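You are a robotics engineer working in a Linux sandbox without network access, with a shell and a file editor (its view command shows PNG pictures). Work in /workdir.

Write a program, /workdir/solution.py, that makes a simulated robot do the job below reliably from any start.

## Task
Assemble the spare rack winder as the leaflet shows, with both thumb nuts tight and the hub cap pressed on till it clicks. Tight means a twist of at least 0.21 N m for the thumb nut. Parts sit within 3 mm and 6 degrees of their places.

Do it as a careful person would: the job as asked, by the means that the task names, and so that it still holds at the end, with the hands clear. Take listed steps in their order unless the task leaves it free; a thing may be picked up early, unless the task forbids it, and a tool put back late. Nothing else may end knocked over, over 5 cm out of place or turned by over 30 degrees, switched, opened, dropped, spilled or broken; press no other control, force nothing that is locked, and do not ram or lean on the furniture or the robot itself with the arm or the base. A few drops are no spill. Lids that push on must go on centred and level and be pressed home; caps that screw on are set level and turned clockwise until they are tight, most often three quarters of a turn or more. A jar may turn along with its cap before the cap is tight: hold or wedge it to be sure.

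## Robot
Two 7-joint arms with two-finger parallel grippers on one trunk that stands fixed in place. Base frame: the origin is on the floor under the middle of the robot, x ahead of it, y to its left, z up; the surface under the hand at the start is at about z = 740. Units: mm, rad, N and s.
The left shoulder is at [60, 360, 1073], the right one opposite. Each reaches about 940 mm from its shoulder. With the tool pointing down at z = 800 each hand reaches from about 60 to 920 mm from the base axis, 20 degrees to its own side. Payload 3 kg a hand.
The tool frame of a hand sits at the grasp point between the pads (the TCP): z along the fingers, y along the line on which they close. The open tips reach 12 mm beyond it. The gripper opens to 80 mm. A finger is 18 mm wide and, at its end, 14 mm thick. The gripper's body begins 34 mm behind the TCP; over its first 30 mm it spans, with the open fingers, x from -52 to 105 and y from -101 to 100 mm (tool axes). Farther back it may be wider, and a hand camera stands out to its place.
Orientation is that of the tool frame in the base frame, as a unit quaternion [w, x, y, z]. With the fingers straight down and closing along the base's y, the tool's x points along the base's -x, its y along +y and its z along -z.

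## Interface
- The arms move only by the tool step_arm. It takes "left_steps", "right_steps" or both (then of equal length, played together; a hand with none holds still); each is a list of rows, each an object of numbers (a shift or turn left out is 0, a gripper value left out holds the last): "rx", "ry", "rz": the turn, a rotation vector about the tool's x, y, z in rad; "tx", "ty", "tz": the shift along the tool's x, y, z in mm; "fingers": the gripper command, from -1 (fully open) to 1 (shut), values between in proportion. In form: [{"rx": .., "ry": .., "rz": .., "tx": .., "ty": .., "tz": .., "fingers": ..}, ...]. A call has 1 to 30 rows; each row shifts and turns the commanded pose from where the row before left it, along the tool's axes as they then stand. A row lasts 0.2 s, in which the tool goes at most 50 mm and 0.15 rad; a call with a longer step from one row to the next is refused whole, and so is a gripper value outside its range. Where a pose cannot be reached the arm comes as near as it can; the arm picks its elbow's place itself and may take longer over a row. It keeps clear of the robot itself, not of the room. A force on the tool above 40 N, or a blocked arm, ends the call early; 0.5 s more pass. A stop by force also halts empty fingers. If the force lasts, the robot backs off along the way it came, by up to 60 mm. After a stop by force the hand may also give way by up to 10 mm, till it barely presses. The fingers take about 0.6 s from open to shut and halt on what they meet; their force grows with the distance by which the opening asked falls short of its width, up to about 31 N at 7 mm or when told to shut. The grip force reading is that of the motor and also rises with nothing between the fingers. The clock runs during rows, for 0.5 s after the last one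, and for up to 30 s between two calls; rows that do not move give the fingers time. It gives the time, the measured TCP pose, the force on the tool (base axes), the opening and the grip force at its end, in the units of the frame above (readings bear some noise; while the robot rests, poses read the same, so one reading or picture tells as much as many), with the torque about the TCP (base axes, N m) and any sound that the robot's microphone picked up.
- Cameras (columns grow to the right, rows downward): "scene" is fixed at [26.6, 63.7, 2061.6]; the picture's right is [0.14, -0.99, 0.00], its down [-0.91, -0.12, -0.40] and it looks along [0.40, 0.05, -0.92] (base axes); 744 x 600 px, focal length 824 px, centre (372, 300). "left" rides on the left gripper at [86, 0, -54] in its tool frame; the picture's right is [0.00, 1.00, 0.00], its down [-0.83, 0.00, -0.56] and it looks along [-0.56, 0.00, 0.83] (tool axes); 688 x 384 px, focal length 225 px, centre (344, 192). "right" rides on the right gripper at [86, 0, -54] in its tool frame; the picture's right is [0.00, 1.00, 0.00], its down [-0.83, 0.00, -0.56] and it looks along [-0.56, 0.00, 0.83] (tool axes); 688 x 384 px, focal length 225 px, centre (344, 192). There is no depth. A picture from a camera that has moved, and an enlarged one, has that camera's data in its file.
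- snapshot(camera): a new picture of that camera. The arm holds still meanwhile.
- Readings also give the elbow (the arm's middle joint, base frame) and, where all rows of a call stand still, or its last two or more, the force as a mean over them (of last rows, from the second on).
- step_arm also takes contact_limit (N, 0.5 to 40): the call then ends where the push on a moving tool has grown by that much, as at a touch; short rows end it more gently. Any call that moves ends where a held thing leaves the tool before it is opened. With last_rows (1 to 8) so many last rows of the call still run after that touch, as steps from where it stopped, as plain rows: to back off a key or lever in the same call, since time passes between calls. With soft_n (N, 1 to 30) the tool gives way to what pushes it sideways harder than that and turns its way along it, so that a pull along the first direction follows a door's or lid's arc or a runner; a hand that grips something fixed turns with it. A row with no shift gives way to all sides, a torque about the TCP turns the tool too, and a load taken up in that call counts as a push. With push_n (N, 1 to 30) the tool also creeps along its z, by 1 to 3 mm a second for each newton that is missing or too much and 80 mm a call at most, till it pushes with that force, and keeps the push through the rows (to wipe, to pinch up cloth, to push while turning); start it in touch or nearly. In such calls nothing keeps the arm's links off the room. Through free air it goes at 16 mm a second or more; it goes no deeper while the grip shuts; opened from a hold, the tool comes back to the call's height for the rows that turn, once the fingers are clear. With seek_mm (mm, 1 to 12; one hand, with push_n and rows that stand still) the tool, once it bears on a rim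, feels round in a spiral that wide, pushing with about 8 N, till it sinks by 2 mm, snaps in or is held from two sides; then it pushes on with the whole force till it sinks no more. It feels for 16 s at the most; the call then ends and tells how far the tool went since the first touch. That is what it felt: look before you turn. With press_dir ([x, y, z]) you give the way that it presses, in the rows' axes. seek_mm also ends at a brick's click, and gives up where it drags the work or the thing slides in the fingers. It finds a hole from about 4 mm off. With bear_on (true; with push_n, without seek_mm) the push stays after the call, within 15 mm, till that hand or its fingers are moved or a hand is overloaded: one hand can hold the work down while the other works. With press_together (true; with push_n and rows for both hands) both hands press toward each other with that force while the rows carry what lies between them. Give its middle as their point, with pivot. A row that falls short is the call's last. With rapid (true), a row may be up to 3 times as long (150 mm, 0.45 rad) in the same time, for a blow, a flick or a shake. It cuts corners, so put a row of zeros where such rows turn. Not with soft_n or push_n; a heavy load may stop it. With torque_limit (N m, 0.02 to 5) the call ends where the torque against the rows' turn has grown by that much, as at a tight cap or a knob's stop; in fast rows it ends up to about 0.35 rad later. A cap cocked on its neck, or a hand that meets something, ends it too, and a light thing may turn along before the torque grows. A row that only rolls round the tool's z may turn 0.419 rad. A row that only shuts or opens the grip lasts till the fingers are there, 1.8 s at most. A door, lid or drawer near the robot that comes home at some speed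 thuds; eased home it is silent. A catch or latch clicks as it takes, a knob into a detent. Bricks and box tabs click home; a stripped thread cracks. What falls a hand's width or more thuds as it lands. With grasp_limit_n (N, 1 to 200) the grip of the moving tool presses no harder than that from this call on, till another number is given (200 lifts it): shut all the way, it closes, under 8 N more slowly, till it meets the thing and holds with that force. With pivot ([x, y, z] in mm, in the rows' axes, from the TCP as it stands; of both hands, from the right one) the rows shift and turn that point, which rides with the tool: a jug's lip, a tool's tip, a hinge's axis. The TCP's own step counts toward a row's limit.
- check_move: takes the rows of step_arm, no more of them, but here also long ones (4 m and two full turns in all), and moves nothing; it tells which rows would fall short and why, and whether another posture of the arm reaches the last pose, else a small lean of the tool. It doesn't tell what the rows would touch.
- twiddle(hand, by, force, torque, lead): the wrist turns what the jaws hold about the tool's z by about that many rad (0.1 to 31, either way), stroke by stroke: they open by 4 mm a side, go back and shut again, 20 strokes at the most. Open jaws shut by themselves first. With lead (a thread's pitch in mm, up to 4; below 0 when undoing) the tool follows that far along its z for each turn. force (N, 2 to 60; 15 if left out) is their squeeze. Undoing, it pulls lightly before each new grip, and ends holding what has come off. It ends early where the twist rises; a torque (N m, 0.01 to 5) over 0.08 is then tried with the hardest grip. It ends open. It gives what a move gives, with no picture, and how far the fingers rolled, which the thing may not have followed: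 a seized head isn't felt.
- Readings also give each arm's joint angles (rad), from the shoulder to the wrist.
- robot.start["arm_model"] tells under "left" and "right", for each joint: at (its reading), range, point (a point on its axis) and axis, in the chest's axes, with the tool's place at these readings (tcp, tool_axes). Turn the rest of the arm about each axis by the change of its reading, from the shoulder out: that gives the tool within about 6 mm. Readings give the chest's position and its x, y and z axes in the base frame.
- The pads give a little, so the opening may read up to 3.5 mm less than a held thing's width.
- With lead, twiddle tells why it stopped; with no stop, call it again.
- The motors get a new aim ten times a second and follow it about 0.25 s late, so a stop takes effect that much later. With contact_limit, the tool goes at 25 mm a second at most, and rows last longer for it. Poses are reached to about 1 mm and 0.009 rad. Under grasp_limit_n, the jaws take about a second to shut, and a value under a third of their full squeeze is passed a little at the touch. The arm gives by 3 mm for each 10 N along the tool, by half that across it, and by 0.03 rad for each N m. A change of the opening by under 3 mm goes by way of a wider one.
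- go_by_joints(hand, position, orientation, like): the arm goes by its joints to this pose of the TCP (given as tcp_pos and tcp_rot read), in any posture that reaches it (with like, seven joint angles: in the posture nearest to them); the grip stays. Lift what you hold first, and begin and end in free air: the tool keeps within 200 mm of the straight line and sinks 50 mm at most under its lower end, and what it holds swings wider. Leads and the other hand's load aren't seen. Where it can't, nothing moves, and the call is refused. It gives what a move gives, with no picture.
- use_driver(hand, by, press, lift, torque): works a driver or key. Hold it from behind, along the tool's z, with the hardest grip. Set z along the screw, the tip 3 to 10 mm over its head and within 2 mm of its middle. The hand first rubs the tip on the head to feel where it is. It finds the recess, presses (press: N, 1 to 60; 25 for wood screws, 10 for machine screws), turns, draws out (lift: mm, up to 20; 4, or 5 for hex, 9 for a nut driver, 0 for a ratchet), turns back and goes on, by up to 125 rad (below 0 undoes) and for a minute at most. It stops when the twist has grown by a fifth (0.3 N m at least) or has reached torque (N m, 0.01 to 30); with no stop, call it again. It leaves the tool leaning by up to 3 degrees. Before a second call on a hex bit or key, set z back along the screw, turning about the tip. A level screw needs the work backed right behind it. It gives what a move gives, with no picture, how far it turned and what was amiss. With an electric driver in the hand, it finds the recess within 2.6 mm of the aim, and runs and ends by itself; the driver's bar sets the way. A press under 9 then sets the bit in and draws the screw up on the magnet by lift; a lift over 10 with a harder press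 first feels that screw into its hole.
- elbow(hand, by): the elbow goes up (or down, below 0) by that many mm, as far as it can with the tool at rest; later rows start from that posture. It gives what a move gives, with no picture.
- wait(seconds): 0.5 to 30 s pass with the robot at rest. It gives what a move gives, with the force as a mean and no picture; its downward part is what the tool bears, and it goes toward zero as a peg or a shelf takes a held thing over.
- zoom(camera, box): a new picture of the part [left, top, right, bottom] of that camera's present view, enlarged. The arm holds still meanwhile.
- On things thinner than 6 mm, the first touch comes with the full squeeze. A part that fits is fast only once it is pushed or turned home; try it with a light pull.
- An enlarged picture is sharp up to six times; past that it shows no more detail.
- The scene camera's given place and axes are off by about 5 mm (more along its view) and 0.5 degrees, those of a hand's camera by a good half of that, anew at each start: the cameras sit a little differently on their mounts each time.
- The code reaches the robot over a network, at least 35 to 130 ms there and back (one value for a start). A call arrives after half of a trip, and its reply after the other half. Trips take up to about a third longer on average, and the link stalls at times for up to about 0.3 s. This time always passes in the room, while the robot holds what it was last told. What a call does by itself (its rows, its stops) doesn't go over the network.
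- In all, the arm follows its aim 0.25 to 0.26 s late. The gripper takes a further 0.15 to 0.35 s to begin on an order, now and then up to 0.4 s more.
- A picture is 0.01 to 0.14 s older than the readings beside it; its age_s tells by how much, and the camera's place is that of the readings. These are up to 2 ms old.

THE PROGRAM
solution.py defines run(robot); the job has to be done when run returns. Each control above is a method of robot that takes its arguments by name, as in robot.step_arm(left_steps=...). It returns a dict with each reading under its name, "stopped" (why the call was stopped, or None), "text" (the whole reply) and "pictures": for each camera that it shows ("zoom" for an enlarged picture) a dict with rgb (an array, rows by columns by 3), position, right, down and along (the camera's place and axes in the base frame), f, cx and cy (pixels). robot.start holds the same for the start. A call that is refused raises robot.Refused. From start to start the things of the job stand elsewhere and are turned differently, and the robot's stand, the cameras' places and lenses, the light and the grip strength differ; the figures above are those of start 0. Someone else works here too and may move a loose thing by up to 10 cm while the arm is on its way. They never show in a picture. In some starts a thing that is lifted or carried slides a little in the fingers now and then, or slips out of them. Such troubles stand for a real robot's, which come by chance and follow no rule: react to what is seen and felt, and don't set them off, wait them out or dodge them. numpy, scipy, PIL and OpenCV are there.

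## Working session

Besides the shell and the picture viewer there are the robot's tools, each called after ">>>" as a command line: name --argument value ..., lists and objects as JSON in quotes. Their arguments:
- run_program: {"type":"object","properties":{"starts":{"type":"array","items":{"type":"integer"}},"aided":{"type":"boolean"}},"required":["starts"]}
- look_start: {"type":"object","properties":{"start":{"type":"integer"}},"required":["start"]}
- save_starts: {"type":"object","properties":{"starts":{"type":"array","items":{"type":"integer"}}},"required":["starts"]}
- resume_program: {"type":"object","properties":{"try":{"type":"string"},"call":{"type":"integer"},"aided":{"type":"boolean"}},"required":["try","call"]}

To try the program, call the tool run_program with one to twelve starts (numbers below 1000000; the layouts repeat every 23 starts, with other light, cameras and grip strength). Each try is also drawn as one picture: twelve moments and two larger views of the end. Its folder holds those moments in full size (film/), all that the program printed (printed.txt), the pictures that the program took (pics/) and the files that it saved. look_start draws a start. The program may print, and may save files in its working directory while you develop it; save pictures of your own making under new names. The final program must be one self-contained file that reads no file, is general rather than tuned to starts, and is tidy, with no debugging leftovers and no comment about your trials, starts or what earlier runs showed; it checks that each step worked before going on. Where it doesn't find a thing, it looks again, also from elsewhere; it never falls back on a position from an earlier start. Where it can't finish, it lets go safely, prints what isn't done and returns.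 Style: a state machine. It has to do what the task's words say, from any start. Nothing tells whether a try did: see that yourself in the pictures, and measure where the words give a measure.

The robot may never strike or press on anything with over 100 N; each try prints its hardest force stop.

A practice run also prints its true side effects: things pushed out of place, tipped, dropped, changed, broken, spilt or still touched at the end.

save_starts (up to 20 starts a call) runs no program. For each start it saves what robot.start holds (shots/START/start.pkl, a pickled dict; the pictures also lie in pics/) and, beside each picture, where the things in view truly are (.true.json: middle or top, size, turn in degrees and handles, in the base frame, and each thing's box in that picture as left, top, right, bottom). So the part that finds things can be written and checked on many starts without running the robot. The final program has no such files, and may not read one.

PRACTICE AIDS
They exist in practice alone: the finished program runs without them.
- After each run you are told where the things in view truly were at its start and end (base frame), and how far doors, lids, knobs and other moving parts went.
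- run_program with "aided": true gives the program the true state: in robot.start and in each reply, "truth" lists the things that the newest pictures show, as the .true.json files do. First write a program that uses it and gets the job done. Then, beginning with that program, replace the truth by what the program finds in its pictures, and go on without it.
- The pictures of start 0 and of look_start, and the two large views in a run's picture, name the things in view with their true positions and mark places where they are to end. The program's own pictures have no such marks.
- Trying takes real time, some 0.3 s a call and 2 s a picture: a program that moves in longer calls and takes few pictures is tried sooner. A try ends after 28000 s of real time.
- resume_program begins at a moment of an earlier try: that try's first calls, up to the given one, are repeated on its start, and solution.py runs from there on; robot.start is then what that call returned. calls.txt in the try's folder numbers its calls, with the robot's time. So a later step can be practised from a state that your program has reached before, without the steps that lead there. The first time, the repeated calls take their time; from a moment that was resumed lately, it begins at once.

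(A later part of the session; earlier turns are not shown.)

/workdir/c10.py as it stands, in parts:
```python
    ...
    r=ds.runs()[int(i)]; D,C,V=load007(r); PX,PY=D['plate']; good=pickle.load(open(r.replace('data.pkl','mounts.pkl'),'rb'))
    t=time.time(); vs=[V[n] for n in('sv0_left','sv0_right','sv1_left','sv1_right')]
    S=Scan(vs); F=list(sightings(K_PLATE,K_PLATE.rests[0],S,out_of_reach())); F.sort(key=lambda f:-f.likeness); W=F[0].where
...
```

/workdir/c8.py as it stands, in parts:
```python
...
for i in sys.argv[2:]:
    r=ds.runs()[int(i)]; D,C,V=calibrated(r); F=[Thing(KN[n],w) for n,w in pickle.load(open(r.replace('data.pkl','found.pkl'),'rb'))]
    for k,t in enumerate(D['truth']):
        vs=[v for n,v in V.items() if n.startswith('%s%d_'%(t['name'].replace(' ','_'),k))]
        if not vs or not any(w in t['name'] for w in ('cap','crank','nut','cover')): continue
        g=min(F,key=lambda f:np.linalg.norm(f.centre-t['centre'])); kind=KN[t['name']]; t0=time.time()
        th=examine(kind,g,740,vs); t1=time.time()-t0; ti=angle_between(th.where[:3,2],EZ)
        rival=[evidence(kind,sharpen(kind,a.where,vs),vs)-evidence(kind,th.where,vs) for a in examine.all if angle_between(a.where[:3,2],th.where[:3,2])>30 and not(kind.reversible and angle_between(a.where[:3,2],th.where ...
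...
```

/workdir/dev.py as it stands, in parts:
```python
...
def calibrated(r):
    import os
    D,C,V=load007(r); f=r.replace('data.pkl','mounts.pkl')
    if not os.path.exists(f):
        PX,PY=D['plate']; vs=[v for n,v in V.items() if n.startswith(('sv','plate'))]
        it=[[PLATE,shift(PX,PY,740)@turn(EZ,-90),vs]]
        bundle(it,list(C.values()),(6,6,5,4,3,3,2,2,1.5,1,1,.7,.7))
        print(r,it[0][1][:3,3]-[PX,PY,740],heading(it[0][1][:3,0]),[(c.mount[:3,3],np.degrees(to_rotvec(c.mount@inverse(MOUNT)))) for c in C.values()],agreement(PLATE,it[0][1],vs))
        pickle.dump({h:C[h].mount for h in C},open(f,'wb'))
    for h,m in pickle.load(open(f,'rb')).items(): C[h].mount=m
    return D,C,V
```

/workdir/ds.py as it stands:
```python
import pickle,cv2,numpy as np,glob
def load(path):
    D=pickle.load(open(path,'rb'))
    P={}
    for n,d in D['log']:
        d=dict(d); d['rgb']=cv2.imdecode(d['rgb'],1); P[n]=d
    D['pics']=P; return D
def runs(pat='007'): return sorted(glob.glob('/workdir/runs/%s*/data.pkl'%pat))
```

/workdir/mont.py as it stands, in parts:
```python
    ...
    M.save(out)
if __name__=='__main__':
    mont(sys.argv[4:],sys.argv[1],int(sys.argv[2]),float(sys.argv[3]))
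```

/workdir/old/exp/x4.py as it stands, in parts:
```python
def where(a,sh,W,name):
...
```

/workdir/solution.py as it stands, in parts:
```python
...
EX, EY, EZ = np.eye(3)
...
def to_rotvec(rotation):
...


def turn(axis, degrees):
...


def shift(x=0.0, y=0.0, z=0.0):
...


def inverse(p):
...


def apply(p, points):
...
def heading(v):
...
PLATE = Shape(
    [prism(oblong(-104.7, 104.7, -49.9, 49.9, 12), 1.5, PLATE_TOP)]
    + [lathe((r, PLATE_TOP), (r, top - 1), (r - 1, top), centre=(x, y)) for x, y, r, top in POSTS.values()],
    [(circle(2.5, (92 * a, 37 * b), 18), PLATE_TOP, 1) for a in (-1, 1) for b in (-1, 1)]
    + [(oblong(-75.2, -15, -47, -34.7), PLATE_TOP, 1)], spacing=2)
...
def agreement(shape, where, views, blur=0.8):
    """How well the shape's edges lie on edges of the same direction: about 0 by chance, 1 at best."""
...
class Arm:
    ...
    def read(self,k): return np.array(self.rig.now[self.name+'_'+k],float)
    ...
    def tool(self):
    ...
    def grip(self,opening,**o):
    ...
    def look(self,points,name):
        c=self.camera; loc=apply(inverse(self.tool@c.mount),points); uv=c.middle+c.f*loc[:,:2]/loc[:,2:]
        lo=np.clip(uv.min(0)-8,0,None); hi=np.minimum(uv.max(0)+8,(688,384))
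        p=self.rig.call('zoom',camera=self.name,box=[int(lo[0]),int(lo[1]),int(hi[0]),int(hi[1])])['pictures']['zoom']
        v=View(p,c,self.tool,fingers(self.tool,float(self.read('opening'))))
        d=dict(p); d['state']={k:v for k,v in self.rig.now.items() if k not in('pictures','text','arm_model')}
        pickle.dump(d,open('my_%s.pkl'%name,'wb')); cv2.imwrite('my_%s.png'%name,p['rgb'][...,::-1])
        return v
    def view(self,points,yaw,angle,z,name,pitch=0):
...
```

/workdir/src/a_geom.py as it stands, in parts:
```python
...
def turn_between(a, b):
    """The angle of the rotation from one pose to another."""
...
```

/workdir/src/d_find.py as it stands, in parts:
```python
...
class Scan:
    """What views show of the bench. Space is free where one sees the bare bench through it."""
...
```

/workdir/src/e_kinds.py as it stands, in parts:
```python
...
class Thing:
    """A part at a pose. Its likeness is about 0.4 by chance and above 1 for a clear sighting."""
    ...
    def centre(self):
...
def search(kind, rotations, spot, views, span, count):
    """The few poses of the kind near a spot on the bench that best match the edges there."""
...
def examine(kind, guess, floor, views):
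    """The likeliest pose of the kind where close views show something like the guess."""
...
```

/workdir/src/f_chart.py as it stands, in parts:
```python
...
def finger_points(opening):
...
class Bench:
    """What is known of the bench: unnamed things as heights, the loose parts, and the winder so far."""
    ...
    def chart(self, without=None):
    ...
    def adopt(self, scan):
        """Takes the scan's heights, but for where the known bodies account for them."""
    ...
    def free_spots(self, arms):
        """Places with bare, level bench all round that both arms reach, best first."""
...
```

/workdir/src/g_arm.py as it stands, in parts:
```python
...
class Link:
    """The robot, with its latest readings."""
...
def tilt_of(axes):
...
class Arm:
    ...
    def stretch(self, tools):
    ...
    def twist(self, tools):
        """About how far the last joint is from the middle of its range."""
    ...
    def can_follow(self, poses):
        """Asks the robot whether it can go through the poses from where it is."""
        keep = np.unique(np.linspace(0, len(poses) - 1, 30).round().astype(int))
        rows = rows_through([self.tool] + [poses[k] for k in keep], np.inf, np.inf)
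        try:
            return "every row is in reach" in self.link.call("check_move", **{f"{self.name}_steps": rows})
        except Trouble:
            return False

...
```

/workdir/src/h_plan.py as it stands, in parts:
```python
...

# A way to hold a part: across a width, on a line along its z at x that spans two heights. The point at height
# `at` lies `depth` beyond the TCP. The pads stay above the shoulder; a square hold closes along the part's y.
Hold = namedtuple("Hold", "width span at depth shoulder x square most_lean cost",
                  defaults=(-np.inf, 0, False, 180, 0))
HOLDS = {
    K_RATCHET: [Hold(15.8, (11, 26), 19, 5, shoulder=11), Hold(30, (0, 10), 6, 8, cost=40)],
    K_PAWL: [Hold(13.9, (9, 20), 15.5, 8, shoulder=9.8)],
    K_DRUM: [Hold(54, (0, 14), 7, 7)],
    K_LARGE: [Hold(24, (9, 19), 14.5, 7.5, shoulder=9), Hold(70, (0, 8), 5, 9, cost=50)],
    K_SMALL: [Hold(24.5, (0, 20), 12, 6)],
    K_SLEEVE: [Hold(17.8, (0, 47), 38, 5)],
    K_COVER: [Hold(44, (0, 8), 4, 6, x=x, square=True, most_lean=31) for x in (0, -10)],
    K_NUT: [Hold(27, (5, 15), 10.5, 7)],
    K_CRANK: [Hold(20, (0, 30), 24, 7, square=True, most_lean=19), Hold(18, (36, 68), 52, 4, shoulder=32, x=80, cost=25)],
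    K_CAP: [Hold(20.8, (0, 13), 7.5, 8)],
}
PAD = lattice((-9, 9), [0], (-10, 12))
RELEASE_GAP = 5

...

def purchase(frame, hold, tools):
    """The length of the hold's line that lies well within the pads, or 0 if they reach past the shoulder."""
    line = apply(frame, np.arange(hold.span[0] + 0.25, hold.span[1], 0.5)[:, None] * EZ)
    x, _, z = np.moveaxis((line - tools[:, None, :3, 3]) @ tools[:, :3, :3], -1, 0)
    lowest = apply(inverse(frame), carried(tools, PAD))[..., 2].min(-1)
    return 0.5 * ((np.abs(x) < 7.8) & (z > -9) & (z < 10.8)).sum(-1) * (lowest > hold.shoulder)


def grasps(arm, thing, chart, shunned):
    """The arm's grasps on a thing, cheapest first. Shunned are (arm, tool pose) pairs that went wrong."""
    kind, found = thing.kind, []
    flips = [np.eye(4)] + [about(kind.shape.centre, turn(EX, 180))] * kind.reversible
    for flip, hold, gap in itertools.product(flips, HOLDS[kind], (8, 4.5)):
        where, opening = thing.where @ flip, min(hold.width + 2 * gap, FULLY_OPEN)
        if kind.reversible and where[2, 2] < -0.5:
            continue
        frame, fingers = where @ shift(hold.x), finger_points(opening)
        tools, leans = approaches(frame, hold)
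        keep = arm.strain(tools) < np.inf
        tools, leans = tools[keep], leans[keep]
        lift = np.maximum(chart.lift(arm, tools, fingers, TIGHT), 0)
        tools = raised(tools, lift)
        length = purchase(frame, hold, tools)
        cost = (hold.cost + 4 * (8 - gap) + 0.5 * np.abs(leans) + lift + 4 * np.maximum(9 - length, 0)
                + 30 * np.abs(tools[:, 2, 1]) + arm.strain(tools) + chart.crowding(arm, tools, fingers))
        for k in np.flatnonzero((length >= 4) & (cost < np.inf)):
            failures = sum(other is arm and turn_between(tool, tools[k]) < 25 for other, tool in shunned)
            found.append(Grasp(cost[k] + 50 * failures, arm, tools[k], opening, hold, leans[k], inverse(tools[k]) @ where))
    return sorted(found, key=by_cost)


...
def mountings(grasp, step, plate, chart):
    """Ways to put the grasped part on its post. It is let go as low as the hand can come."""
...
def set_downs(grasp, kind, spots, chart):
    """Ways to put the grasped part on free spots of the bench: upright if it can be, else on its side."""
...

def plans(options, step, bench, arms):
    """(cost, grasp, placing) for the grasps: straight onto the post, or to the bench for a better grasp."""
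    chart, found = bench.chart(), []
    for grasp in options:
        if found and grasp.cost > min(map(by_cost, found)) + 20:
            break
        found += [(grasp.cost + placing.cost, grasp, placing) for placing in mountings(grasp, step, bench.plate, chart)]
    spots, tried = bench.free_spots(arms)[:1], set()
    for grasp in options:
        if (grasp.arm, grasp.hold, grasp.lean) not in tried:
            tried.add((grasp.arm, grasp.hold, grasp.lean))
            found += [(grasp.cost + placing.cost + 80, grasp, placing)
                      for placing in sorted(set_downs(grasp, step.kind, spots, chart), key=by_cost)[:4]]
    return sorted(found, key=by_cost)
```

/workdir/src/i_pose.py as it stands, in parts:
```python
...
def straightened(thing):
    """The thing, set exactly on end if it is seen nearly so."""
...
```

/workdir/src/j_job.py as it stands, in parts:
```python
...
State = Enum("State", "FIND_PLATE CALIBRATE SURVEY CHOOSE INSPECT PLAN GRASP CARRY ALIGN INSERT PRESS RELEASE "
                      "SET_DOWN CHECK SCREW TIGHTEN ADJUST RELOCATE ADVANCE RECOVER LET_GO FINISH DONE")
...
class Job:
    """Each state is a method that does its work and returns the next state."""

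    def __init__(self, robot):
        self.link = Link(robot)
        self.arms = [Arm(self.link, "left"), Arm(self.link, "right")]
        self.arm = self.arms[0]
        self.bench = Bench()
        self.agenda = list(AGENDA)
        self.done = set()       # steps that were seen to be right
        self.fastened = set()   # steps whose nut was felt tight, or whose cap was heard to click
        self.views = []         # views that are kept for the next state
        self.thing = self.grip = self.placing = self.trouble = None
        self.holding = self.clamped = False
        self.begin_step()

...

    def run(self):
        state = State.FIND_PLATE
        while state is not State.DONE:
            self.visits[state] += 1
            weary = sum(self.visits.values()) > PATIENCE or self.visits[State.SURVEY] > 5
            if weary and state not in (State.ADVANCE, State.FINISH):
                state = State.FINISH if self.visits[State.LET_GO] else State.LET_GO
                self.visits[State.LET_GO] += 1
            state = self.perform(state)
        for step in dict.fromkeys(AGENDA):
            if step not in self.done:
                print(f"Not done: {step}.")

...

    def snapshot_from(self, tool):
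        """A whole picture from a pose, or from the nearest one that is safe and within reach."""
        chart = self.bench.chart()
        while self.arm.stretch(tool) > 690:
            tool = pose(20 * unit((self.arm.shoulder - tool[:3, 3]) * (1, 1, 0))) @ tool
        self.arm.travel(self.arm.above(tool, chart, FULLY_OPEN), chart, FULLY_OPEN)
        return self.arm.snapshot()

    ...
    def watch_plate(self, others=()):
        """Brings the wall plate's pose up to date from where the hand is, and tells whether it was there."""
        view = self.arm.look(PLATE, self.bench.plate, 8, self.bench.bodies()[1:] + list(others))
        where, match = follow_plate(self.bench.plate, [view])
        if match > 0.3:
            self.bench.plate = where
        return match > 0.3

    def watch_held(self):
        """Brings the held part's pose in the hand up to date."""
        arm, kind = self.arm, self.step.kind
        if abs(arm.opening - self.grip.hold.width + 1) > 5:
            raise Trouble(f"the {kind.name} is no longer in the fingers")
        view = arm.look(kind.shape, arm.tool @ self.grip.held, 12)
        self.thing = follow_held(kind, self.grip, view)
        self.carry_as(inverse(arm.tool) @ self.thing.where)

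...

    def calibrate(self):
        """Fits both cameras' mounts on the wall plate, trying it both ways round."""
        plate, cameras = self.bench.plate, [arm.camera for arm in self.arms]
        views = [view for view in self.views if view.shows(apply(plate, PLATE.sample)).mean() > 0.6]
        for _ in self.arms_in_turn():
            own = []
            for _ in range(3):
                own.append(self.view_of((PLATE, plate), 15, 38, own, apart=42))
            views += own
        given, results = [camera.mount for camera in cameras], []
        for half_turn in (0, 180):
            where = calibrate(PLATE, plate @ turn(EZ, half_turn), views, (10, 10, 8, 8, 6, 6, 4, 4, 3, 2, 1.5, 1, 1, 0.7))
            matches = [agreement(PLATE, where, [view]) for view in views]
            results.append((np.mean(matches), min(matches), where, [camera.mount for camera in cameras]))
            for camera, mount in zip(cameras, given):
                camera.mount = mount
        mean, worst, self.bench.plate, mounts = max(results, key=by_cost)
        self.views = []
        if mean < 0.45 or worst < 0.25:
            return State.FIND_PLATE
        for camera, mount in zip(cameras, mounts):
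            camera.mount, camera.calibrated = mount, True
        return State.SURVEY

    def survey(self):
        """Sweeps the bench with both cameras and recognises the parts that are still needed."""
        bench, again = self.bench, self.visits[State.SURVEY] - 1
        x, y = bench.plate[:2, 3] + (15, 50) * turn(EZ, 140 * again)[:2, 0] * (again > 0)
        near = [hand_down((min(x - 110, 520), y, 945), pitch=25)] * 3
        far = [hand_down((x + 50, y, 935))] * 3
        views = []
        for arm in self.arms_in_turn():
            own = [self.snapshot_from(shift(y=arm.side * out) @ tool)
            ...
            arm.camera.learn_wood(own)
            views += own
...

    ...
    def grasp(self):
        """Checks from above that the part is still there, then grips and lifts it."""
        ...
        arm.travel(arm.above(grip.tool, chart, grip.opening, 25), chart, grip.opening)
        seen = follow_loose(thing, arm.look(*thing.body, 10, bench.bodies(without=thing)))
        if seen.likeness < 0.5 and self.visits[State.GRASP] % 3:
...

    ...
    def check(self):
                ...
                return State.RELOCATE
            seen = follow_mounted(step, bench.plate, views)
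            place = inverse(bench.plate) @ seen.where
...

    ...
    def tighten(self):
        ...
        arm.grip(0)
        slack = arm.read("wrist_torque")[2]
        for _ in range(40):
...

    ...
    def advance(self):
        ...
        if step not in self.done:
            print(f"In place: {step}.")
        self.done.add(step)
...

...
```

```bash
cd /workdir && ls runs/016_start0/pics | wc -l; grep -c "zoom\|snapshot" runs/016_start0/calls.txt; ls runs/016_start0/pics | head -12 | tr '\n' ' '; head -3 runs/016_start0/calls.txt; df -h /workdir | tail -1; du -sh runs
cat > z_dev.py <<'E'


# ===== development harness (not part of the final program) =====
import io, os, pickle, time, traceback, zlib, base64, builtins
np.set_printoptions(precision=1, suppress=True, linewidth=200)
class D: calls = 0; pics = 0; job = None; cases = []; n = 0; out = None; t0 = time.time()
def log(*a):
    if D.out is None: D.out = open("log.txt", "w")
    builtins.print(*a, file=D.out); D.out.flush()
def print(*a): log("  >>", *a); builtins.print(*a) if not str(a[0]).startswith("In place") else None
def show(W): return "%s t%s y%.1f" % (W[:3, 3], np.degrees(W[:2, 2]) if W[2, 2] > 0.95 else "%.0f" % tilt_of(W[:3, 2]), heading(W[:3, 0]))
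def hand(a, T): return "%s tilt%.0f tw%.0f st%.0f" % (T[:3, 3].round(), tilt_of(-T[:3, 2]), a.twist(T), a.stretch(T))
def named():
    g = {k: v for k, v in globals().items() if isinstance(v, (Kind, Shape))}
    g.update({"step%d" % i: s for i, s in enumerate(AGENDA)}); g.update({k + ".plain": v.plain for k, v in list(g.items()) if isinstance(v, Kind) and v.plain is not v.shape})
    g.update({"state." + s.name: s for s in State}); g.update({"cls." + c.__name__: c for c in (Job, Arm, Bench, Thing, Camera, View, Grasp, Placing, Hold, Trouble, Stuck)})
    return g
class P(pickle.Pickler):
    def persistent_id(self, o):
        if isinstance(o, Link): return "link"
        return self.ids.get(id(o))
    def reducer_override(self, o):
        if isinstance(o, View): return object.__new__, (View,), {k: ({} if k == "cache" else v) for k, v in o.__dict__.items() if k != "rgb"}
        return NotImplemented
def dumps(o):
    f = io.BytesIO(); p = P(f, 2); p.ids = {id(v): k for k, v in named().items()}; p.dump(o); return zlib.compress(f.getvalue())
def loads(b, link=None):
    u = pickle.Unpickler(io.BytesIO(zlib.decompress(b))); g = named(); g["link"] = link; u.persistent_load = g.__getitem__; return u.load()
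def case(name, **d): D.cases.append((D.n, name, dumps(d)))
def wrap_(owner, name, after):
    old = owner[name] if isinstance(owner, dict) else getattr(owner, name)
    def new(*a, **k):
        t = time.process_time(); r = old(*a, **k); after(r, time.process_time() - t, *a, **k); return r
    owner.__setitem__(name, new) if isinstance(owner, dict) else setattr(owner, name, new)
def install():
    G = globals()
    def called(r, t, link, control, **k):
        D.calls += 1
        if control in ("zoom", "snapshot"): D.pics += 1
        if control == "check_move" and "every row is in reach" not in r: log("    check_move:", r["text"][:260].replace("\n", " | "))
        if r.get("stopped"): log("    stop:", str(r["stopped"])[:110], D.job.arm.tool[:3, 3], D.job.arm.read("force"))
        for l in r.get("text", "").split("\n"):
            if l.startswith("heard") or "seek" in l or "felt" in l or "short" in l and control != "check_move": log("    ~", l[:200])
    wrap_(Link, "call", called)
    wrap_(View, "__init__", lambda r, t, v, *a: setattr(v, "n", D.pics))
    def f(r, t, where, views, span=5): log("    plate p%d" % views[0].n, "moved", (r[0] - where)[:2, 3], "yaw %.2f" % heading(r[0][:3, 0]), "m%.2f" % r[1]); case("plate", where=where, views=views, result=r)
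    wrap_(G, "follow_plate", f)
    def f(r, t, thing, view): log("    loose p%d" % view.n, (r.where - thing.where)[:2, 3], "L%.2f" % r.likeness); case("loose", thing=thing, views=[view], result=r)
    wrap_(G, "follow_loose", f)
    def f(r, t, kind, grasp, view):
        h = inverse(view.tool) @ r.where
        log("    held p%d" % view.n, "d", (h - grasp.held)[:3, 3], "r", np.degrees(to_rotvec(h @ inverse(grasp.held))), "L%.2f op%.1f %.1fs" % (r.likeness, grasp.arm.opening, t)); case("held", kind=kind, grasp=grasp, views=[view], result=r)
    wrap_(G, "follow_held", f)
    def f(r, t, step, plate, views): log("    mounted p%d" % views[-1].n, show(inverse(plate) @ r.where), "L%.2f %.1fs" % (r.likeness, t)); case("mounted", step=step, plate=plate, views=views, result=r)
    wrap_(G, "follow_mounted", f)
    def f(r, t, kind, guess, floor, views): log("    examine p%d" % views[-1].n, kind.name, show(r.where), "off %.1f L%.2f %.1fs" % (np.linalg.norm(r.centre - guess.centre), r.likeness, t)); case("examine", kind=kind, guess=guess, floor=floor, views=views, result=r)
    wrap_(G, "examine", f)
    def f(r, t, wanted, scan, taken):
        miss = list(wanted); [miss.remove(x.kind) for x in r]
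        log("    found %.0fs" % t, ", ".join("%s %s t%.0f %.2f" % (x.kind.name.split()[-1], x.centre[:2].round().astype(int), tilt_of(x.where[:3, 2]), x.likeness) for x in r), "MISSING", [k.name for k in miss]); case("survey", wanted=wanted, views=scan.views, taken=taken, result=r)
    wrap_(G, "recognise", f)
    def f(r, t, shape, where, views, reaches): log("    calib", show(r), ["%.2f" % agreement(PLATE, r, [v]) for v in views], [a.camera.mount[:3, 3] for a in D.job.arms])
    wrap_(G, "calibrate", f)
    old_settle = Arm.settle
    def settle(arm, goal):
        c = D.calls; old_settle(arm, goal); log("    settle %d" % (D.calls - c), (goal - arm.tool)[:3, 3], "%.1f" % turn_between(goal, arm.tool))
    Arm.settle = settle
    old = Job.perform
    def perform(job, state):
        D.job = job; D.n += 1
        if state in (State.CHOOSE, State.INSPECT, State.PLAN, State.GRASP, State.CARRY, State.CHECK, State.SURVEY, State.SCREW, State.ALIGN):
            open("ck%03d_%d.bin" % (D.n, D.calls), "wb").write(dumps((job, state)))
        log("%d %s [%s] call %d t=%.0f real %.0f" % (D.n, state.name, job.agenda[0] if job.agenda else "", D.calls, job.link.now["clock"], time.time() - D.t0))
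        if D.hook: state = D.hook(job, state) or state
        nxt = old(job, state); a = job.arm
        if state is State.PLAN and nxt is State.GRASP: g = job.grip; log("    grasp", a.name, "c%.0f lean%d op%.0f x%d" % (g.cost, g.lean, g.opening, g.hold.x), hand(a, g.tool))
        if state is State.CARRY and nxt in (State.ALIGN, State.SET_DOWN): p = job.placing; log("    placing c%.0f" % p.cost, hand(a, p.tool), "part", show(p.tool @ job.grip.held))
        if state is State.INSERT: log("    at", show(inverse(job.bench.plate) @ a.tool @ job.grip.held), "F", a.read("force"))
        if state in (State.TIGHTEN, State.PRESS): log("    F", a.read("force"), "Tz %.2f" % a.read("wrist_torque")[2], "fastened", job.step in job.fastened)
        return nxt
    Job.perform = perform
D.hook = None
def run(robot):
    install()
    try:
        if RESUME:
            link = Link(robot); job, state = loads(base64.b64decode(RESUME[robot.start["clock"]]), link); job.run(state)
        else:
            Job(robot).run()
    except Exception:
        log(traceback.format_exc()); builtins.print(traceback.format_exc()[-900:])
    finally:
        pickle.dump(D.cases, open("cases.pkl", "wb"))
        builtins.print("end: states", D.n, "calls", D.calls, "real %.0f" % (time.time() - D.t0), "cpu %.0f" % time.process_time())
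E
cat > mk.py <<'E'
"""python mk.py final | dev [hook.py] [checkpoint files...]"""
import sys,glob,base64,re,os
parts=[open(f).read().rstrip('\n') for f in sorted(glob.glob('/workdir/src/*.py'))]
s='\n\n\n'.join(parts)+'\n'
if sys.argv[1]=='dev':
    s+=open('/workdir/z_dev.py').read()
    ck=[a for a in sys.argv[2:] if a.endswith('.bin')]
    for a in sys.argv[2:]:
        if a.endswith('.py'): s+=open(a).read()
    if ck:
        s+='class _R(dict):\n    def __missing__(self,k): return self[min(self,key=lambda t:abs(t-k))]\nRESUME=_R()\n'
        for c in ck:
            n=int(re.search(r'ck(\d+)_',c).group(1)); L=[l for l in open(os.path.dirname(c)+'/log.txt') if l.startswith('%d '%n)][0]
            s+='RESUME[%s]=%r\n'%(re.search(r't=(\d+)',L).group(1),base64.b64encode(open(c,'rb').read()).decode()); print(L)
    else: s+='RESUME=None\n'
open('/workdir/solution.py','w').write(s); compile(s,'solution.py','exec')
E
sed -i 's/    def run(self):\n        state = State.FIND_PLATE//' src/j_job.py
python - <<'E'
p='/workdir/src/j_job.py'; s=open(p).read()
s=s.replace("""    def run(self):
        state = State.FIND_PLATE
""","""    def run(self, state=State.FIND_PLATE):
""")
open(p,'w').write(s)
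E
cat > p1.py <<'E'
from dev import *
KN={k.name:k for k in SEARCH_ORDER}
class L:
    def __init__(s,st): s.now=st
def arms_of(D,C):
    out=[]
    for h in ('left','right'):
        st=dict(D['pics']['sv0_left']['state']); st['pictures']={h:D['pics']['sv0_'+h]}; a=Arm(L(st),h); a.camera=C[h]; out.append(a)
    return out
def hand(a, T): return "%s tilt%.0f tw%.0f st%.0f" % (T[:3, 3].round(), tilt_of(-T[:3, 2]), a.twist(T), a.stretch(T))
if __name__=='__main__':
  for i in sys.argv[1:]:
    r=ds.runs()[int(i)]; D,C,V=calibrated(r); sv=[v for n,v in V.items() if n.startswith('sv')]
    b=Bench(); PX,PY=D['plate']; b.plate=shift(PX,PY,740)@turn(EZ,-90); arms=arms_of(D,C)
    b.loose=[straightened(Thing(KN[n],w)) for n,w in pickle.load(open(r.replace('data.pkl','found.pkl'),'rb'))]
    b.adopt(Scan(sv)); print('==',r,PX,PY,b.free_spots(arms))
    for step in dict.fromkeys(AGENDA):
        t=time.time(); th=max([x for x in b.loose if x.kind is step.kind],key=lambda thing: apply(inverse(b.plate), thing.centre)[0] * step.place[0, 3])
        ch=b.chart(); op=sorted([g for a in arms for g in grasps(a,th,ch,[])],key=by_cost); t1=time.time()-t
        P=plans(op,step,b,arms)
        if not P: print('  NONE',step,len(op),th.centre,tilt_of(th.where[:3,2]))
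        else:
            c,g,p=P[0]; print('  %-14s t%3.0f n%4d %.1f/%.1fs c%3.0f/%3.0f %s lean%3d op%2.0f %s -> %s drop %.0f %s'%(step.kind.name,tilt_of(th.where[:3,2]),len(op),t1,time.time()-t,g.cost,p.cost,g.arm.name[0],g.lean,g.opening,hand(g.arm,g.tool),hand(g.arm,p.tool),(p.tool@g.held)[2,3]-740-step.seat,'' if p.step else 'TABLE %.0f'%tilt_of((p.tool@g.held)[:3,2])))
        b.loose.remove(th); b.mounted[step]=step.place
E
export OMP_NUM_THREADS=1; python p1.py 0 5
```

```text
34
71
331_zoom.json 331_zoom.png 334_zoom.json 334_zoom.png 336_zoom.json 336_zoom.png 345_zoom.json 345_zoom.png 348_zoom.json 348_zoom.png 350_zoom.json 350_zoom.png 1 0.1 s check_move
2 0.2 s check_move
3 0.3 s check_move
/dev/vda        252G  2.1G   80G   3% /
593M	runs
== /workdir/runs/007_start24/data.pkl 618.0 20.0 [array([391.,   1., 740.]), array([391., -39., 740.]), array([391.,  61., 740.])]
  ratchet wheel  t  0 n1644 0.8/8.6s c  0/ 12 l lean  0 op32 [494.  34. 764.] tilt0 tw-25 st465 -> [618.  -5. 820.] tilt0 tw-29 st580 drop 48 
  pawl           t  0 n 244 0.2/2.0s c 41/ 14 l lean 30 op30 [402. 389. 765.] tilt30 tw0 st341 -> [584. -29. 782.] tilt30 tw-115 st495 drop 8 
  wire drum      t  0 n1068 0.3/6.0s c  5/  9 r lean  6 op70 [426. 212. 755.] tilt6 tw-10 st617 -> [618.  41. 796.] tilt6 tw-5 st619 drop 33 
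  wire drum      t  0 n 145 0.1/1.9s c 13/  9 l lean-18 op70 [740.  92. 756.] tilt18 tw36 st598 -> [616.  41. 800.] tilt18 tw31 st502 drop 23 
  large gear     t  0 n  28 0.1/0.8s c 31/  5 l lean-12 op40 [864. 330. 764.] tilt12 tw0 st694 -> [617.  41. 807.] tilt12 tw30 st517 drop 7 
  small gear     t  0 n 938 0.3/5.2s c  0/  7 l lean  0 op40 [577. 207. 767.] tilt0 tw6 st460 -> [618.  -5. 820.] tilt0 tw6 st580 drop 28 
  spacer sleeve  t  0 n1288 0.3/5.2s c  0/  1 l lean  0 op34 [ 380. -226.  784.] tilt0 tw-13 st584 -> [618.  92. 792.] tilt0 tw-19 st535 drop 2 
  spacer sleeve  t  0 n  72 0.1/1.0s c  9/  7 r lean  0 op34 [ 834. -302.  784.] tilt0 tw48 st692 -> [618. -52. 818.] tilt0 tw44 st551 drop 27 
  cover plate    t  0 n  52 0.0/1.0s c  4/  7 r lean  0 op60 [ 713. -239.  768.] tilt0 tw34 st583 -> [618.  20. 818.] tilt0 tw11 st588 drop 13 
  thumb nut      t  0 n 444 0.4/3.5s c  2/  2 r lean  0 op43 [516.  89. 757.] tilt0 tw-68 st561 -> [618.  92. 827.] tilt0 tw-64 st631 drop 6 
  thumb nut      t  0 n1078 0.3/5.6s c  2/  2 r lean  0 op43 [ 444. -241.  758.] tilt0 tw-48 st329 -> [618. -52. 827.] tilt0 tw-46 st550 drop 6 
  NONE crank handle on the shaft 0 [ 756.26 -119.57  755.81] 96.84984339735443
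  hub cap        t  0 n 138 0.1/1.5s c 18/  3 r lean 18 op37 [ 579. -341.  766.] tilt18 tw29 st456 -> [617.  -3. 848.] tilt18 tw31 st587 drop 0 
== /workdir/runs/007_start29/data.pkl 668.0 120.0 [array([431.,   1., 740.]), array([451., -19., 740.]), array([471., -19., 740.])]
  ratchet wheel  t  0 n 213 0.2/2.6s c 10/ 14 l lean-12 op32 [845. 374. 764.] tilt12 tw47 st665 -> [667.  95. 821.] tilt12 tw55 st535 drop 48 
  pawl           t  7 n 107 0.1/1.5s c 44/ 16 l lean 30 op30 [811. 116. 767.] tilt37 tw-75 st657 -> [635.  72. 782.] tilt30 tw-131 st483 drop 8 
  wire drum      t  0 n 248 0.2/3.2s c  9/ 17 l lean  6 op70 [795. 453. 764.] tilt6 tw101 st671 -> [668. 141. 796.] tilt6 tw128 st564 drop 32 
  wire drum      t  0 n 342 0.2/3.2s c  8/ 11 l lean -6 op70 [686. 446. 764.] tilt6 tw-12 st541 -> [668. 141. 814.] tilt6 tw-16 st549 drop 35 
  large gear     t  0 n 622 0.5/3.6s c  4/  5 l lean  0 op40 [482. 405. 760.] tilt0 tw-27 st351 -> [668. 140. 818.] tilt0 tw-29 st560 drop 20 
  small gear     t  0 n 406 0.2/3.4s c  0/  7 l lean  0 op40 [649. 292. 768.] tilt0 tw-75 st513 -> [668.  95. 820.] tilt0 tw-72 st576 drop 28 
  spacer sleeve  t 90 n 442 0.8/5.6s c 36/  8 l lean-48 op34 [ 533. -105.  757.] tilt42 tw-77 st528 -> [673. 198. 796.] tilt48 tw-81 st643 drop 3 
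  spacer sleeve  t  0 n1100 0.3/6.8s c  0/  2 l lean  0 op34 [ 641. -115.  793.] tilt0 tw-27 st666 -> [668.  48. 799.] tilt0 tw-26 st598 drop 8 
  cover plate    t  0 n  44 0.1/1.7s c  4/ 14 r lean  0 op60 [ 764. -140.  766.] tilt0 tw27 st656 -> [668. 120. 818.] tilt0 tw7 st688 drop 13 
  thumb nut      t  0 n 978 0.4/5.2s c  2/  2 l lean  0 op43 [516.  82. 758.] tilt0 tw-33 st457 -> [668. 192. 827.] tilt0 tw-35 st544 drop 6 
  thumb nut      t  9 n 555 0.4/4.8s c  8/  2 r lean  0 op43 [ 584. -217.  766.] tilt9 tw45 st436 -> [668.  48. 827.] tilt0 tw40 st645 drop 6 
  crank handle   t 89 n 280 0.4/4.7s c 64/ 40 l lean-60 op34 [513. 160. 757.] tilt29 tw23 st521 -> [748.  96. 854.] tilt60 tw-43 st629 drop -0 
  hub cap        t  0 n  10 0.1/0.5s c 35/  3 l lean 12 op37 [815.  37. 756.] tilt12 tw-137 st702 -> [666.  95. 849.] tilt12 tw-96 st541 drop 0 
```

```bash
cd /workdir && python - <<'E'
p='/workdir/src/h_plan.py'; s=open(p).read()
a=s.index("# A way to hold a part"); b=s.index("RELEASE_GAP = 5")
s=s[:a]+'''# A way to hold a part: across a width, on a line along its z at x that spans two heights. The point at height
# `at` lies `depth` beyond the TCP. The fingers avoid some of the part's solids; a square hold closes along its y.
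Hold = namedtuple("Hold", "width span at depth avoid x square most_lean cost", defaults=((), 0, False, 180, 0))
HOLDS = {
    K_RATCHET: [Hold(15.8, (10, 26), 19, 5, avoid=(0,)), Hold(30, (0, 10), 6, 8, cost=40)],
    K_PAWL: [Hold(13.9, (0, 20), 14, 8, avoid=(1,))],
    K_DRUM: [Hold(54, (0, 14), 7, 7)],
    K_LARGE: [Hold(24, (8, 19), 14.5, 7.5, avoid=(0,)), Hold(70, (0, 8), 5, 9, cost=50)],
    K_SMALL: [Hold(24.5, (0, 20), 12, 6)],
    K_SLEEVE: [Hold(17.8, (0, 47), 38, 5)],
    K_COVER: [Hold(44, (0, 8), 4, 6, x=x, square=True, most_lean=31) for x in (0, -10)],
    K_NUT: [Hold(27, (5, 15), 10.5, 7)],
    K_CRANK: [Hold(20, (0, 30), 24, 7, square=True, most_lean=19),
              Hold(18, (36, 68), 52, 4, avoid=(1,), x=80, cost=25)],
    K_CAP: [Hold(20.8, (0, 13), 7.5, 8)],
}
'''+s[b:]
a=s.index("def purchase("); b=s.index("def grasps(")
s=s[:a]+'''def purchase(kind, hold, tools):
    """The length of the hold's line that lies well within the pads, for tool poses in the part's frame."""
    line = np.arange(hold.span[0] + 0.25, hold.span[1], 0.5)[:, None] * EZ + hold.x * EX
    x, _, z = np.moveaxis((line - tools[:, None, :3, 3]) @ tools[:, :3, :3], -1, 0)
    length = 0.5 * ((np.abs(x) < 7.8) & (z > -9) & (z < 10.8)).sum(-1)
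    for planes in (kind.plain.solids[k].planes for k in hold.avoid):
        fingers = finger_points(hold.width)
        for k in np.flatnonzero(length):
            length[k] *= (apply(tools[k], fingers) @ planes[:, :3].T + planes[:, 3]).max(1).min() > 1
    return length


'''+s[b:]
s=s.replace("length = purchase(frame, hold, tools)","length = purchase(kind, hold, inverse(where) @ tools)")
a=s.index("def plans(")
s=s[:a]+'''def distinct(options, sector):
    """The cheapest grasp for each arm, hold, lean and sector of the last joint."""
    groups = {}
    for grasp in options:
        groups.setdefault((grasp.arm, grasp.hold, grasp.lean, (grasp.arm.twist(grasp.tool) + 180) // sector), grasp)
    return list(groups.values())


def plans(options, step, bench, arms):
    """(cost, grasp, placing), cheapest first: straight onto the post, or to the bench for a better grasp."""
    chart, detour = bench.chart(), 80
    found = sorted(((grasp.cost + placing.cost, grasp, placing)
                    for grasp in distinct(options, 60 if step.kind.round else 10)[:400]
                    for placing in mountings(grasp, step, bench.plate, chart)), key=by_cost)
    while found and found[0][0] < options[0].cost + detour:
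        yield found.pop(0)
    spots = bench.free_spots(arms)[:1]
    found += [(grasp.cost + placing.cost + detour, grasp, placing) for grasp in distinct(options, 120)[:60]
              for placing in sorted(set_downs(grasp, step.kind, spots, chart), key=by_cost)[:4]]
    yield from sorted(found, key=by_cost)
'''
open(p,'w').write(s)
p='/workdir/z_dev.py'; s=open(p).read()
s=s.replace('''        if control in ("zoom", "snapshot"): D.pics += 1
''','''        D.pics = D.calls
''')
s=s.replace('''job, state = loads(base64.b64decode(RESUME[robot.start["clock"]]), link); job.run(state)''','''D.n, D.calls, blob = RESUME[robot.start["clock"]]; job, state = loads(base64.b64decode(blob), link); job.run(state)''')
open(p,'w').write(s)
p='/workdir/mk.py'; s=open(p).read()
s=s.replace("""s+='RESUME[%s]=%r\\n'%(re.search(r't=(\\d+)',L).group(1),base64.b64encode(open(c,'rb').read()).decode())""","""s+='RESUME[%s]=%r\\n'%(re.search(r't=(\\d+)',L).group(1),(n-1,int(re.search(r'call (\\d+)',L).group(1)),base64.b64encode(open(c,'rb').read()).decode()))""")
open(p,'w').write(s)
p='/workdir/p1.py'; s=open(p).read()
s=s.replace("P=plans(op,step,b,arms)","P=list(itertools.islice(plans(op,step,b,arms),1))")
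s=s.replace("else:\n            c,g,p=P[0]; print(","elif P[0][0]>35 or not P[0][2].step:\n            c,g,p=P[0]; print(")
s=s.replace("    b.adopt(Scan(sv))","""    for k,t in enumerate(D['truth']):
        vs=[v for n,v in V.items() if n.startswith('%s%d_'%(t['name'].replace(' ','_'),k))]
        if vs and (t['tilt'] or 'crank' in t['name']):
            g=min(b.loose,key=lambda f:np.linalg.norm(f.centre-t['centre'])); b.loose[b.loose.index(g)]=straightened(examine(KN[t['name']],g,740,vs))
    b.adopt(Scan(sv)); cv2.imwrite('v/ch%s.png'%i,cv2.applyColorMap(np.uint8(np.clip((b.chart().heights[::-1,::-1]-740)*4,0,255)),cv2.COLORMAP_TURBO)[30:370,60:640])""")
open(p,'w').write(s)
E
export OMP_NUM_THREADS=1; (python p1.py 0 1 2 3 4 5 > /tmp/a.txt 2>&1 &) ; python p1.py 6 7 8 9 10 11 > /tmp/b.txt 2>&1; sleep 10; cat /tmp/a.txt /tmp/b.txt | cut -c1-190
```

```text
== /workdir/runs/007_start30/data.pkl 718.0 70.0 [array([491., -19., 740.]), array([491.,  61., 740.]), array([491., -99., 740.])]
  NONE pawl on the pin 0 [828.12 181.06 745.56] 89.2151044050694
  large gear     t  0 n   6 0.1/0.2s c 53/  6 l lean-30 op40 [916. 381. 764.] tilt30 tw26 st696 -> [715.  93. 807.] tilt30 tw20 st544 drop 6 
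  cover plate    t  0 n  32 0.0/0.1s c 22/ 21 r lean-12 op60 [ 812. -182.  769.] tilt12 tw35 st683 -> [718.  79. 820.] tilt12 tw14 st681 drop 13 
  thumb nut      t  0 n 105 0.2/0.4s c 20/ 16 r lean-12 op43 [774. -73. 767.] tilt12 tw12 st666 -> [717. 141. 828.] tilt12 tw-36 st698 drop 6 
  crank handle   t 88 n 242 0.4/0.6s c 66/ 48 r lean-60 op34 [ 663. -216.  766.] tilt28 tw-105 st587 -> [662. -14. 854.] tilt60 tw64 st654 drop -0 
== /workdir/runs/007_start34/data.pkl 618.0 120.0 [array([391.,   1., 740.]), array([391., -39., 740.]), array([391.,  61., 740.])]
Traceback (most recent call last):
  File "/workdir/p1.py", line 22, in <module>
    t=time.time(); th=max([x for x in b.loose if x.kind is step.kind],key=lambda thing: apply(inverse(b.plate), thing.centre)[0] * step.place[0, 3])
                      ~~~^^^^^^^^^^^^^^^^^^^^^^^^^^^^^^^^^^^^^^^^^^^^^^^^^^^^^^^^^^^^^^^^^^^^^^^^^^^^^^^^^^^^^^^^^^^^^^^^^^^^^^^^^^^^^^^^^^^^^^^^^^^
ValueError: max() iterable argument is empty
```

```bash
cd /workdir && sleep 20; cat /tmp/a.txt | cut -c1-190; python mont.py v/m.png 2 1.5 v/ch0.png v/ch6.png v/ch2.png v/ch4.png
```

```text
Traceback (most recent call last):
  File "/workdir/mont.py", line 14, in <module>
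    mont(sys.argv[4:],sys.argv[1],int(sys.argv[2]),float(sys.argv[3]))
    ~~~~^^^^^^^^^^^^^^^^^^^^^^^^^^^^^^^^^^^^^^^^^^^^^^^^^^^^^^^^^^^^^^
  File "/workdir/mont.py", line 4, in mont
    ims=[Image.open(f).convert('RGB') if isinstance(f,str) else Image.fromarray(f) for f in files]
         ~~~~~~~~~~^^^
FileNotFoundError: [Errno 2] No such file or directory: 'v/ch4.png'
```

View /workdir/v/m.png

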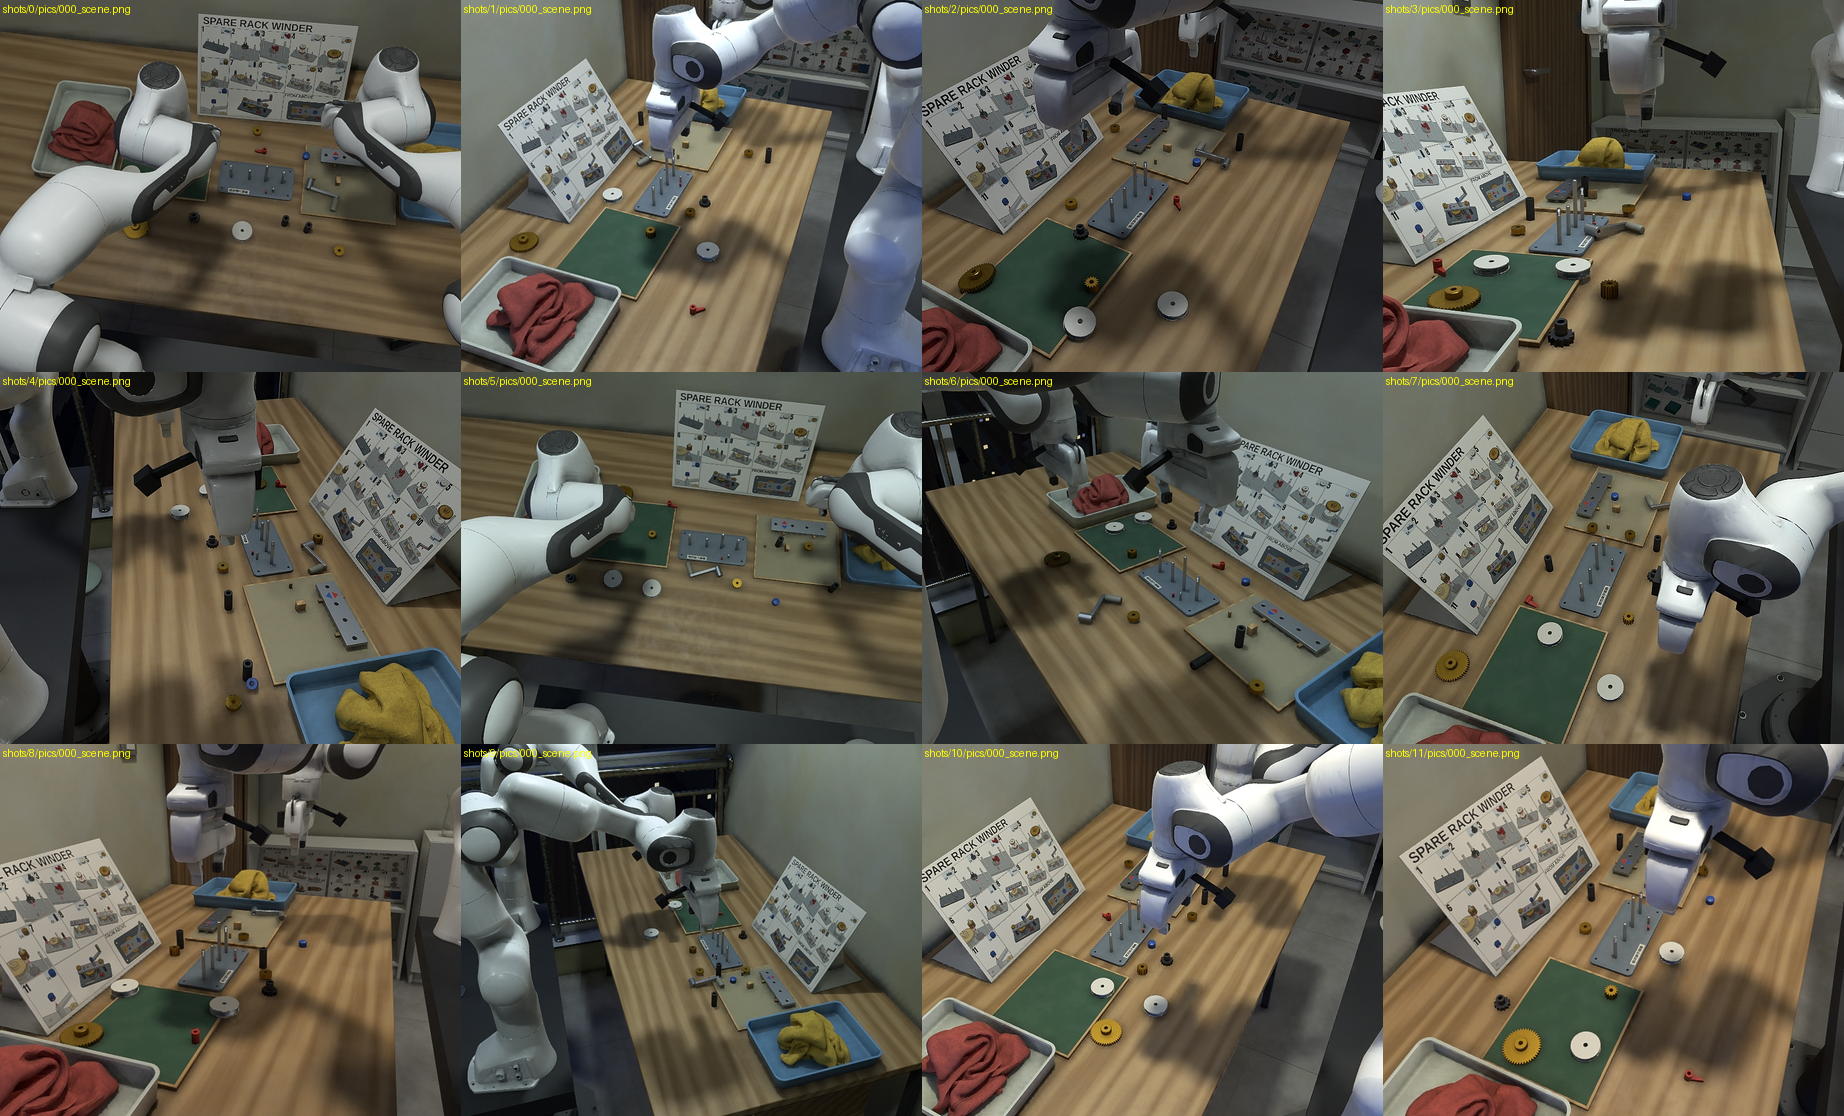

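```bash
cd /workdir && export OMP_NUM_THREADS=1; python p1.py 8 9 10 11 > /tmp/b.txt 2>&1;  cat /tmp/a.txt /tmp/b.txt | cut -c1-190; python mont.py v/m.png 2 1.5 v/ch0.png v/ch6.png v/ch2.png v/ch4.png
```

```text
== /workdir/runs/007_start24/data.pkl 618.0 20.0 [array([391.,   1., 740.]), array([391., -39., 740.]), array([391.,  61., 740.])]
  large gear     t  0 n  28 0.2/0.4s c 31/  5 l lean-12 op40 [864. 330. 764.] tilt12 tw0 st694 -> [617.  41. 807.] tilt12 tw30 st517 drop 7 
  NONE crank handle on the shaft 0 [ 756.61 -119.4   755.33] 99.16872377429178
== /workdir/runs/007_start25/data.pkl 618.0 -30.0 [array([391.,   1., 740.]), array([411., -19., 740.]), array([391.,  41., 740.])]
  pawl           t  0 n 372 0.4/1.0s c 34/  7 l lean 30 op30 [525. -88. 764.] tilt30 tw-24 st600 -> [584. -80. 773.] tilt30 tw-94 st539 drop 2 
  spacer sleeve  t  0 n   6 0.2/0.2s c 47/  9 r lean-42 op34 [ 723. -398.  796.] tilt42 tw-137 st577 -> [ 615. -104.  795.] tilt42 tw-31 st441 drop 0 
  crank handle   t 92 n 210 0.3/0.4s c 66/ 46 r lean-54 op34 [ 564. -305.  766.] tilt38 tw-121 st453 -> [ 596. -133.  858.] tilt54 tw97 st644 drop -0 
== /workdir/runs/007_start26/data.pkl 618.0 120.0 [array([391.,   1., 740.]), array([411., -19., 740.]), array([391.,  41., 740.])]
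  pawl           t  6 n 211 0.2/0.6s c 46/ 16 l lean 30 op30 [760. 343. 775.] tilt36 tw-74 st567 -> [585.  71. 782.] tilt30 tw-129 st441 drop 8 
  crank handle   t 91 n 256 0.5/0.7s c 73/ 10 l lean-48 op34 [503.  78. 757.] tilt43 tw-131 st383 -> [676.  40. 855.] tilt48 tw-73 st674 drop -0 
== /workdir/runs/007_start27/data.pkl 618.0 -30.0 [array([391.,   1., 740.]), array([391.,  41., 740.]), array([391., -79., 740.])]
  pawl           t  0 n 406 0.3/0.9s c 28/ 12 l lean 24 op30 [731. 234. 772.] tilt24 tw149 st580 -> [585. -81. 778.] tilt24 tw-67 st573 drop 8 
  NONE crank handle on the shaft 0 [719.32 -99.97 750.18] 90.06273470769048
  hub cap        t147 n 223 0.3/2.5s c 85/ 93 r lean-108 op37 [ 495. -407.  762.] tilt40 tw9 st408 -> [391.  -7. 759.] tilt18 tw4 st374 drop -83 TABLE 90
== /workdir/runs/007_start28/data.pkl 618.0 70.0 [array([391.,   1., 740.]), array([411., -19., 740.]), array([411., -39., 740.])]
  crank handle   t 89 n 120 0.4/1.8s c 89/ 95 r lean-114 op34 [536. 132. 757.] tilt25 tw-71 st543 -> [382.  42. 757.] tilt24 tw-71 st384 drop -53 TABLE 90
== /workdir/runs/007_start29/data.pkl 668.0 120.0 [array([431.,   1., 740.]), array([451., -19., 740.]), array([471., -19., 740.])]
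  pawl           t  7 n 141 0.1/0.4s c 34/  9 l lean 24 op30 [812. 116. 764.] tilt31 tw-60 st681 -> [635.  70. 773.] tilt24 tw-114 st499 drop 1 
  spacer sleeve  t 90 n 404 0.7/1.0s c 37/ 10 l lean-48 op34 [ 538. -104.  757.] tilt42 tw-78 st530 -> [674. 199. 796.] tilt48 tw-81 st643 drop 9 
  crank handle   t 89 n 276 0.4/0.6s c 65/ 40 l lean-60 op34 [513. 161. 757.] tilt29 tw23 st519 -> [748.  97. 854.] tilt60 tw-43 st628 drop -0 
  hub cap        t  0 n  10 0.1/0.2s c 35/  3 l lean 12 op37 [815.  37. 756.] tilt12 tw-137 st702 -> [666.  95. 849.] tilt12 tw-96 st541 drop 0 
== /workdir/runs/007_start35/data.pkl 718.0 120.0 [array([491.,   1., 740.]), array([491., -39., 740.]), array([531.,   1., 740.])]
  pawl           t  0 n  24 0.1/1.0s c 26/  4 l lean-24 op30 [840.  49. 761.] tilt24 tw16 st696 -> [496.  -4. 761.] tilt24 tw21 st431 drop -8 TABLE 0
  large gear     t 10 n  34 0.2/0.3s c 53/  7 l lean-30 op40 [882. 453. 771.] tilt22 tw68 st688 -> [714. 142. 808.] tilt30 tw38 st521 drop 7 
  spacer sleeve  t 90 n 392 0.8/1.0s c 40/ 11 r lean-48 op34 [ 583. -138.  757.] tilt42 tw101 st423 -> [716.  39. 796.] tilt48 tw8 st609 drop 3 
  NONE cover plate on the sleeves 0 [ 811.99 -139.85  761.79] 0.0
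  thumb nut      t  0 n  38 0.1/0.2s c 42/  7 l lean 24 op43 [827. -19. 766.] tilt24 tw-143 st703 -> [716. 190. 827.] tilt24 tw-76 st546 drop 6 
== /workdir/runs/007_start42/data.pkl 618.0 70.0 [array([391.,   1., 740.]), array([ 391., -179.,  740.]), array([ 391., -159.,  740.])]
  pawl           t  0 n 697 0.4/1.3s c 32/ 12 l lean 30 op30 [480. 294. 761.] tilt30 tw150 st328 -> [584.  18. 773.] tilt30 tw-67 st508 drop 4 
  NONE cover plate on the sleeves 0 [ 712.7  -188.91  761.36] 0.0
  thumb nut      t  0 n  79 0.4/0.9s c 33/  4 r lean 12 op43 [530. -42. 762.] tilt12 tw79 st467 -> [617.  -1. 831.] tilt12 tw68 st557 drop 6 
  hub cap        t 82 n  12 0.4/1.2s c 56/ 27 r lean 48 op37 [ 519. -168.  761.] tilt34 tw-71 st358 -> [401.   1. 757.] tilt42 tw-82 st542 drop -91 TABLE 6
== /workdir/runs/007_start44/data.pkl 718.0 20.0 [array([491.,   1., 740.]), array([491., -39., 740.]), array([531.,   1., 740.])]
  pawl           t  6 n  34 0.1/1.0s c 19/  3 l lean 12 op30 [818.  60. 763.] tilt18 tw-122 st678 -> [485.  10. 762.] tilt12 tw-92 st445 drop -8 TABLE 0
  thumb nut      t 91 n 212 0.3/0.4s c 36/ 11 r lean-48 op43 [ 612. -305.  758.] tilt43 tw119 st408 -> [720. -57. 825.] tilt48 tw58 st664 drop 6 
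  NONE crank handle on the shaft 0 [851.91 -66.69 754.94] 89.1021649732139
== /workdir/runs/007_start45/data.pkl 618.0 70.0 [array([391.,   1., 740.]), array([411., -39., 740.]), array([431., -59., 740.])]
  pawl           t 89 n  15 0.2/1.1s c 66/ 93 l lean-102 op30 [780. 317. 756.] tilt13 tw71 st604 -> [403.   6. 756.] tilt12 tw62 st385 drop -1 TABLE 90
  crank handle   t 90 n   8 0.3/0.5s c119/ 97 r lean-120 op34 [ 626. -293.  766.] tilt30 tw-141 st498 -> [381.  42. 757.] tilt30 tw-72 st378 drop -53 TABLE 90
```

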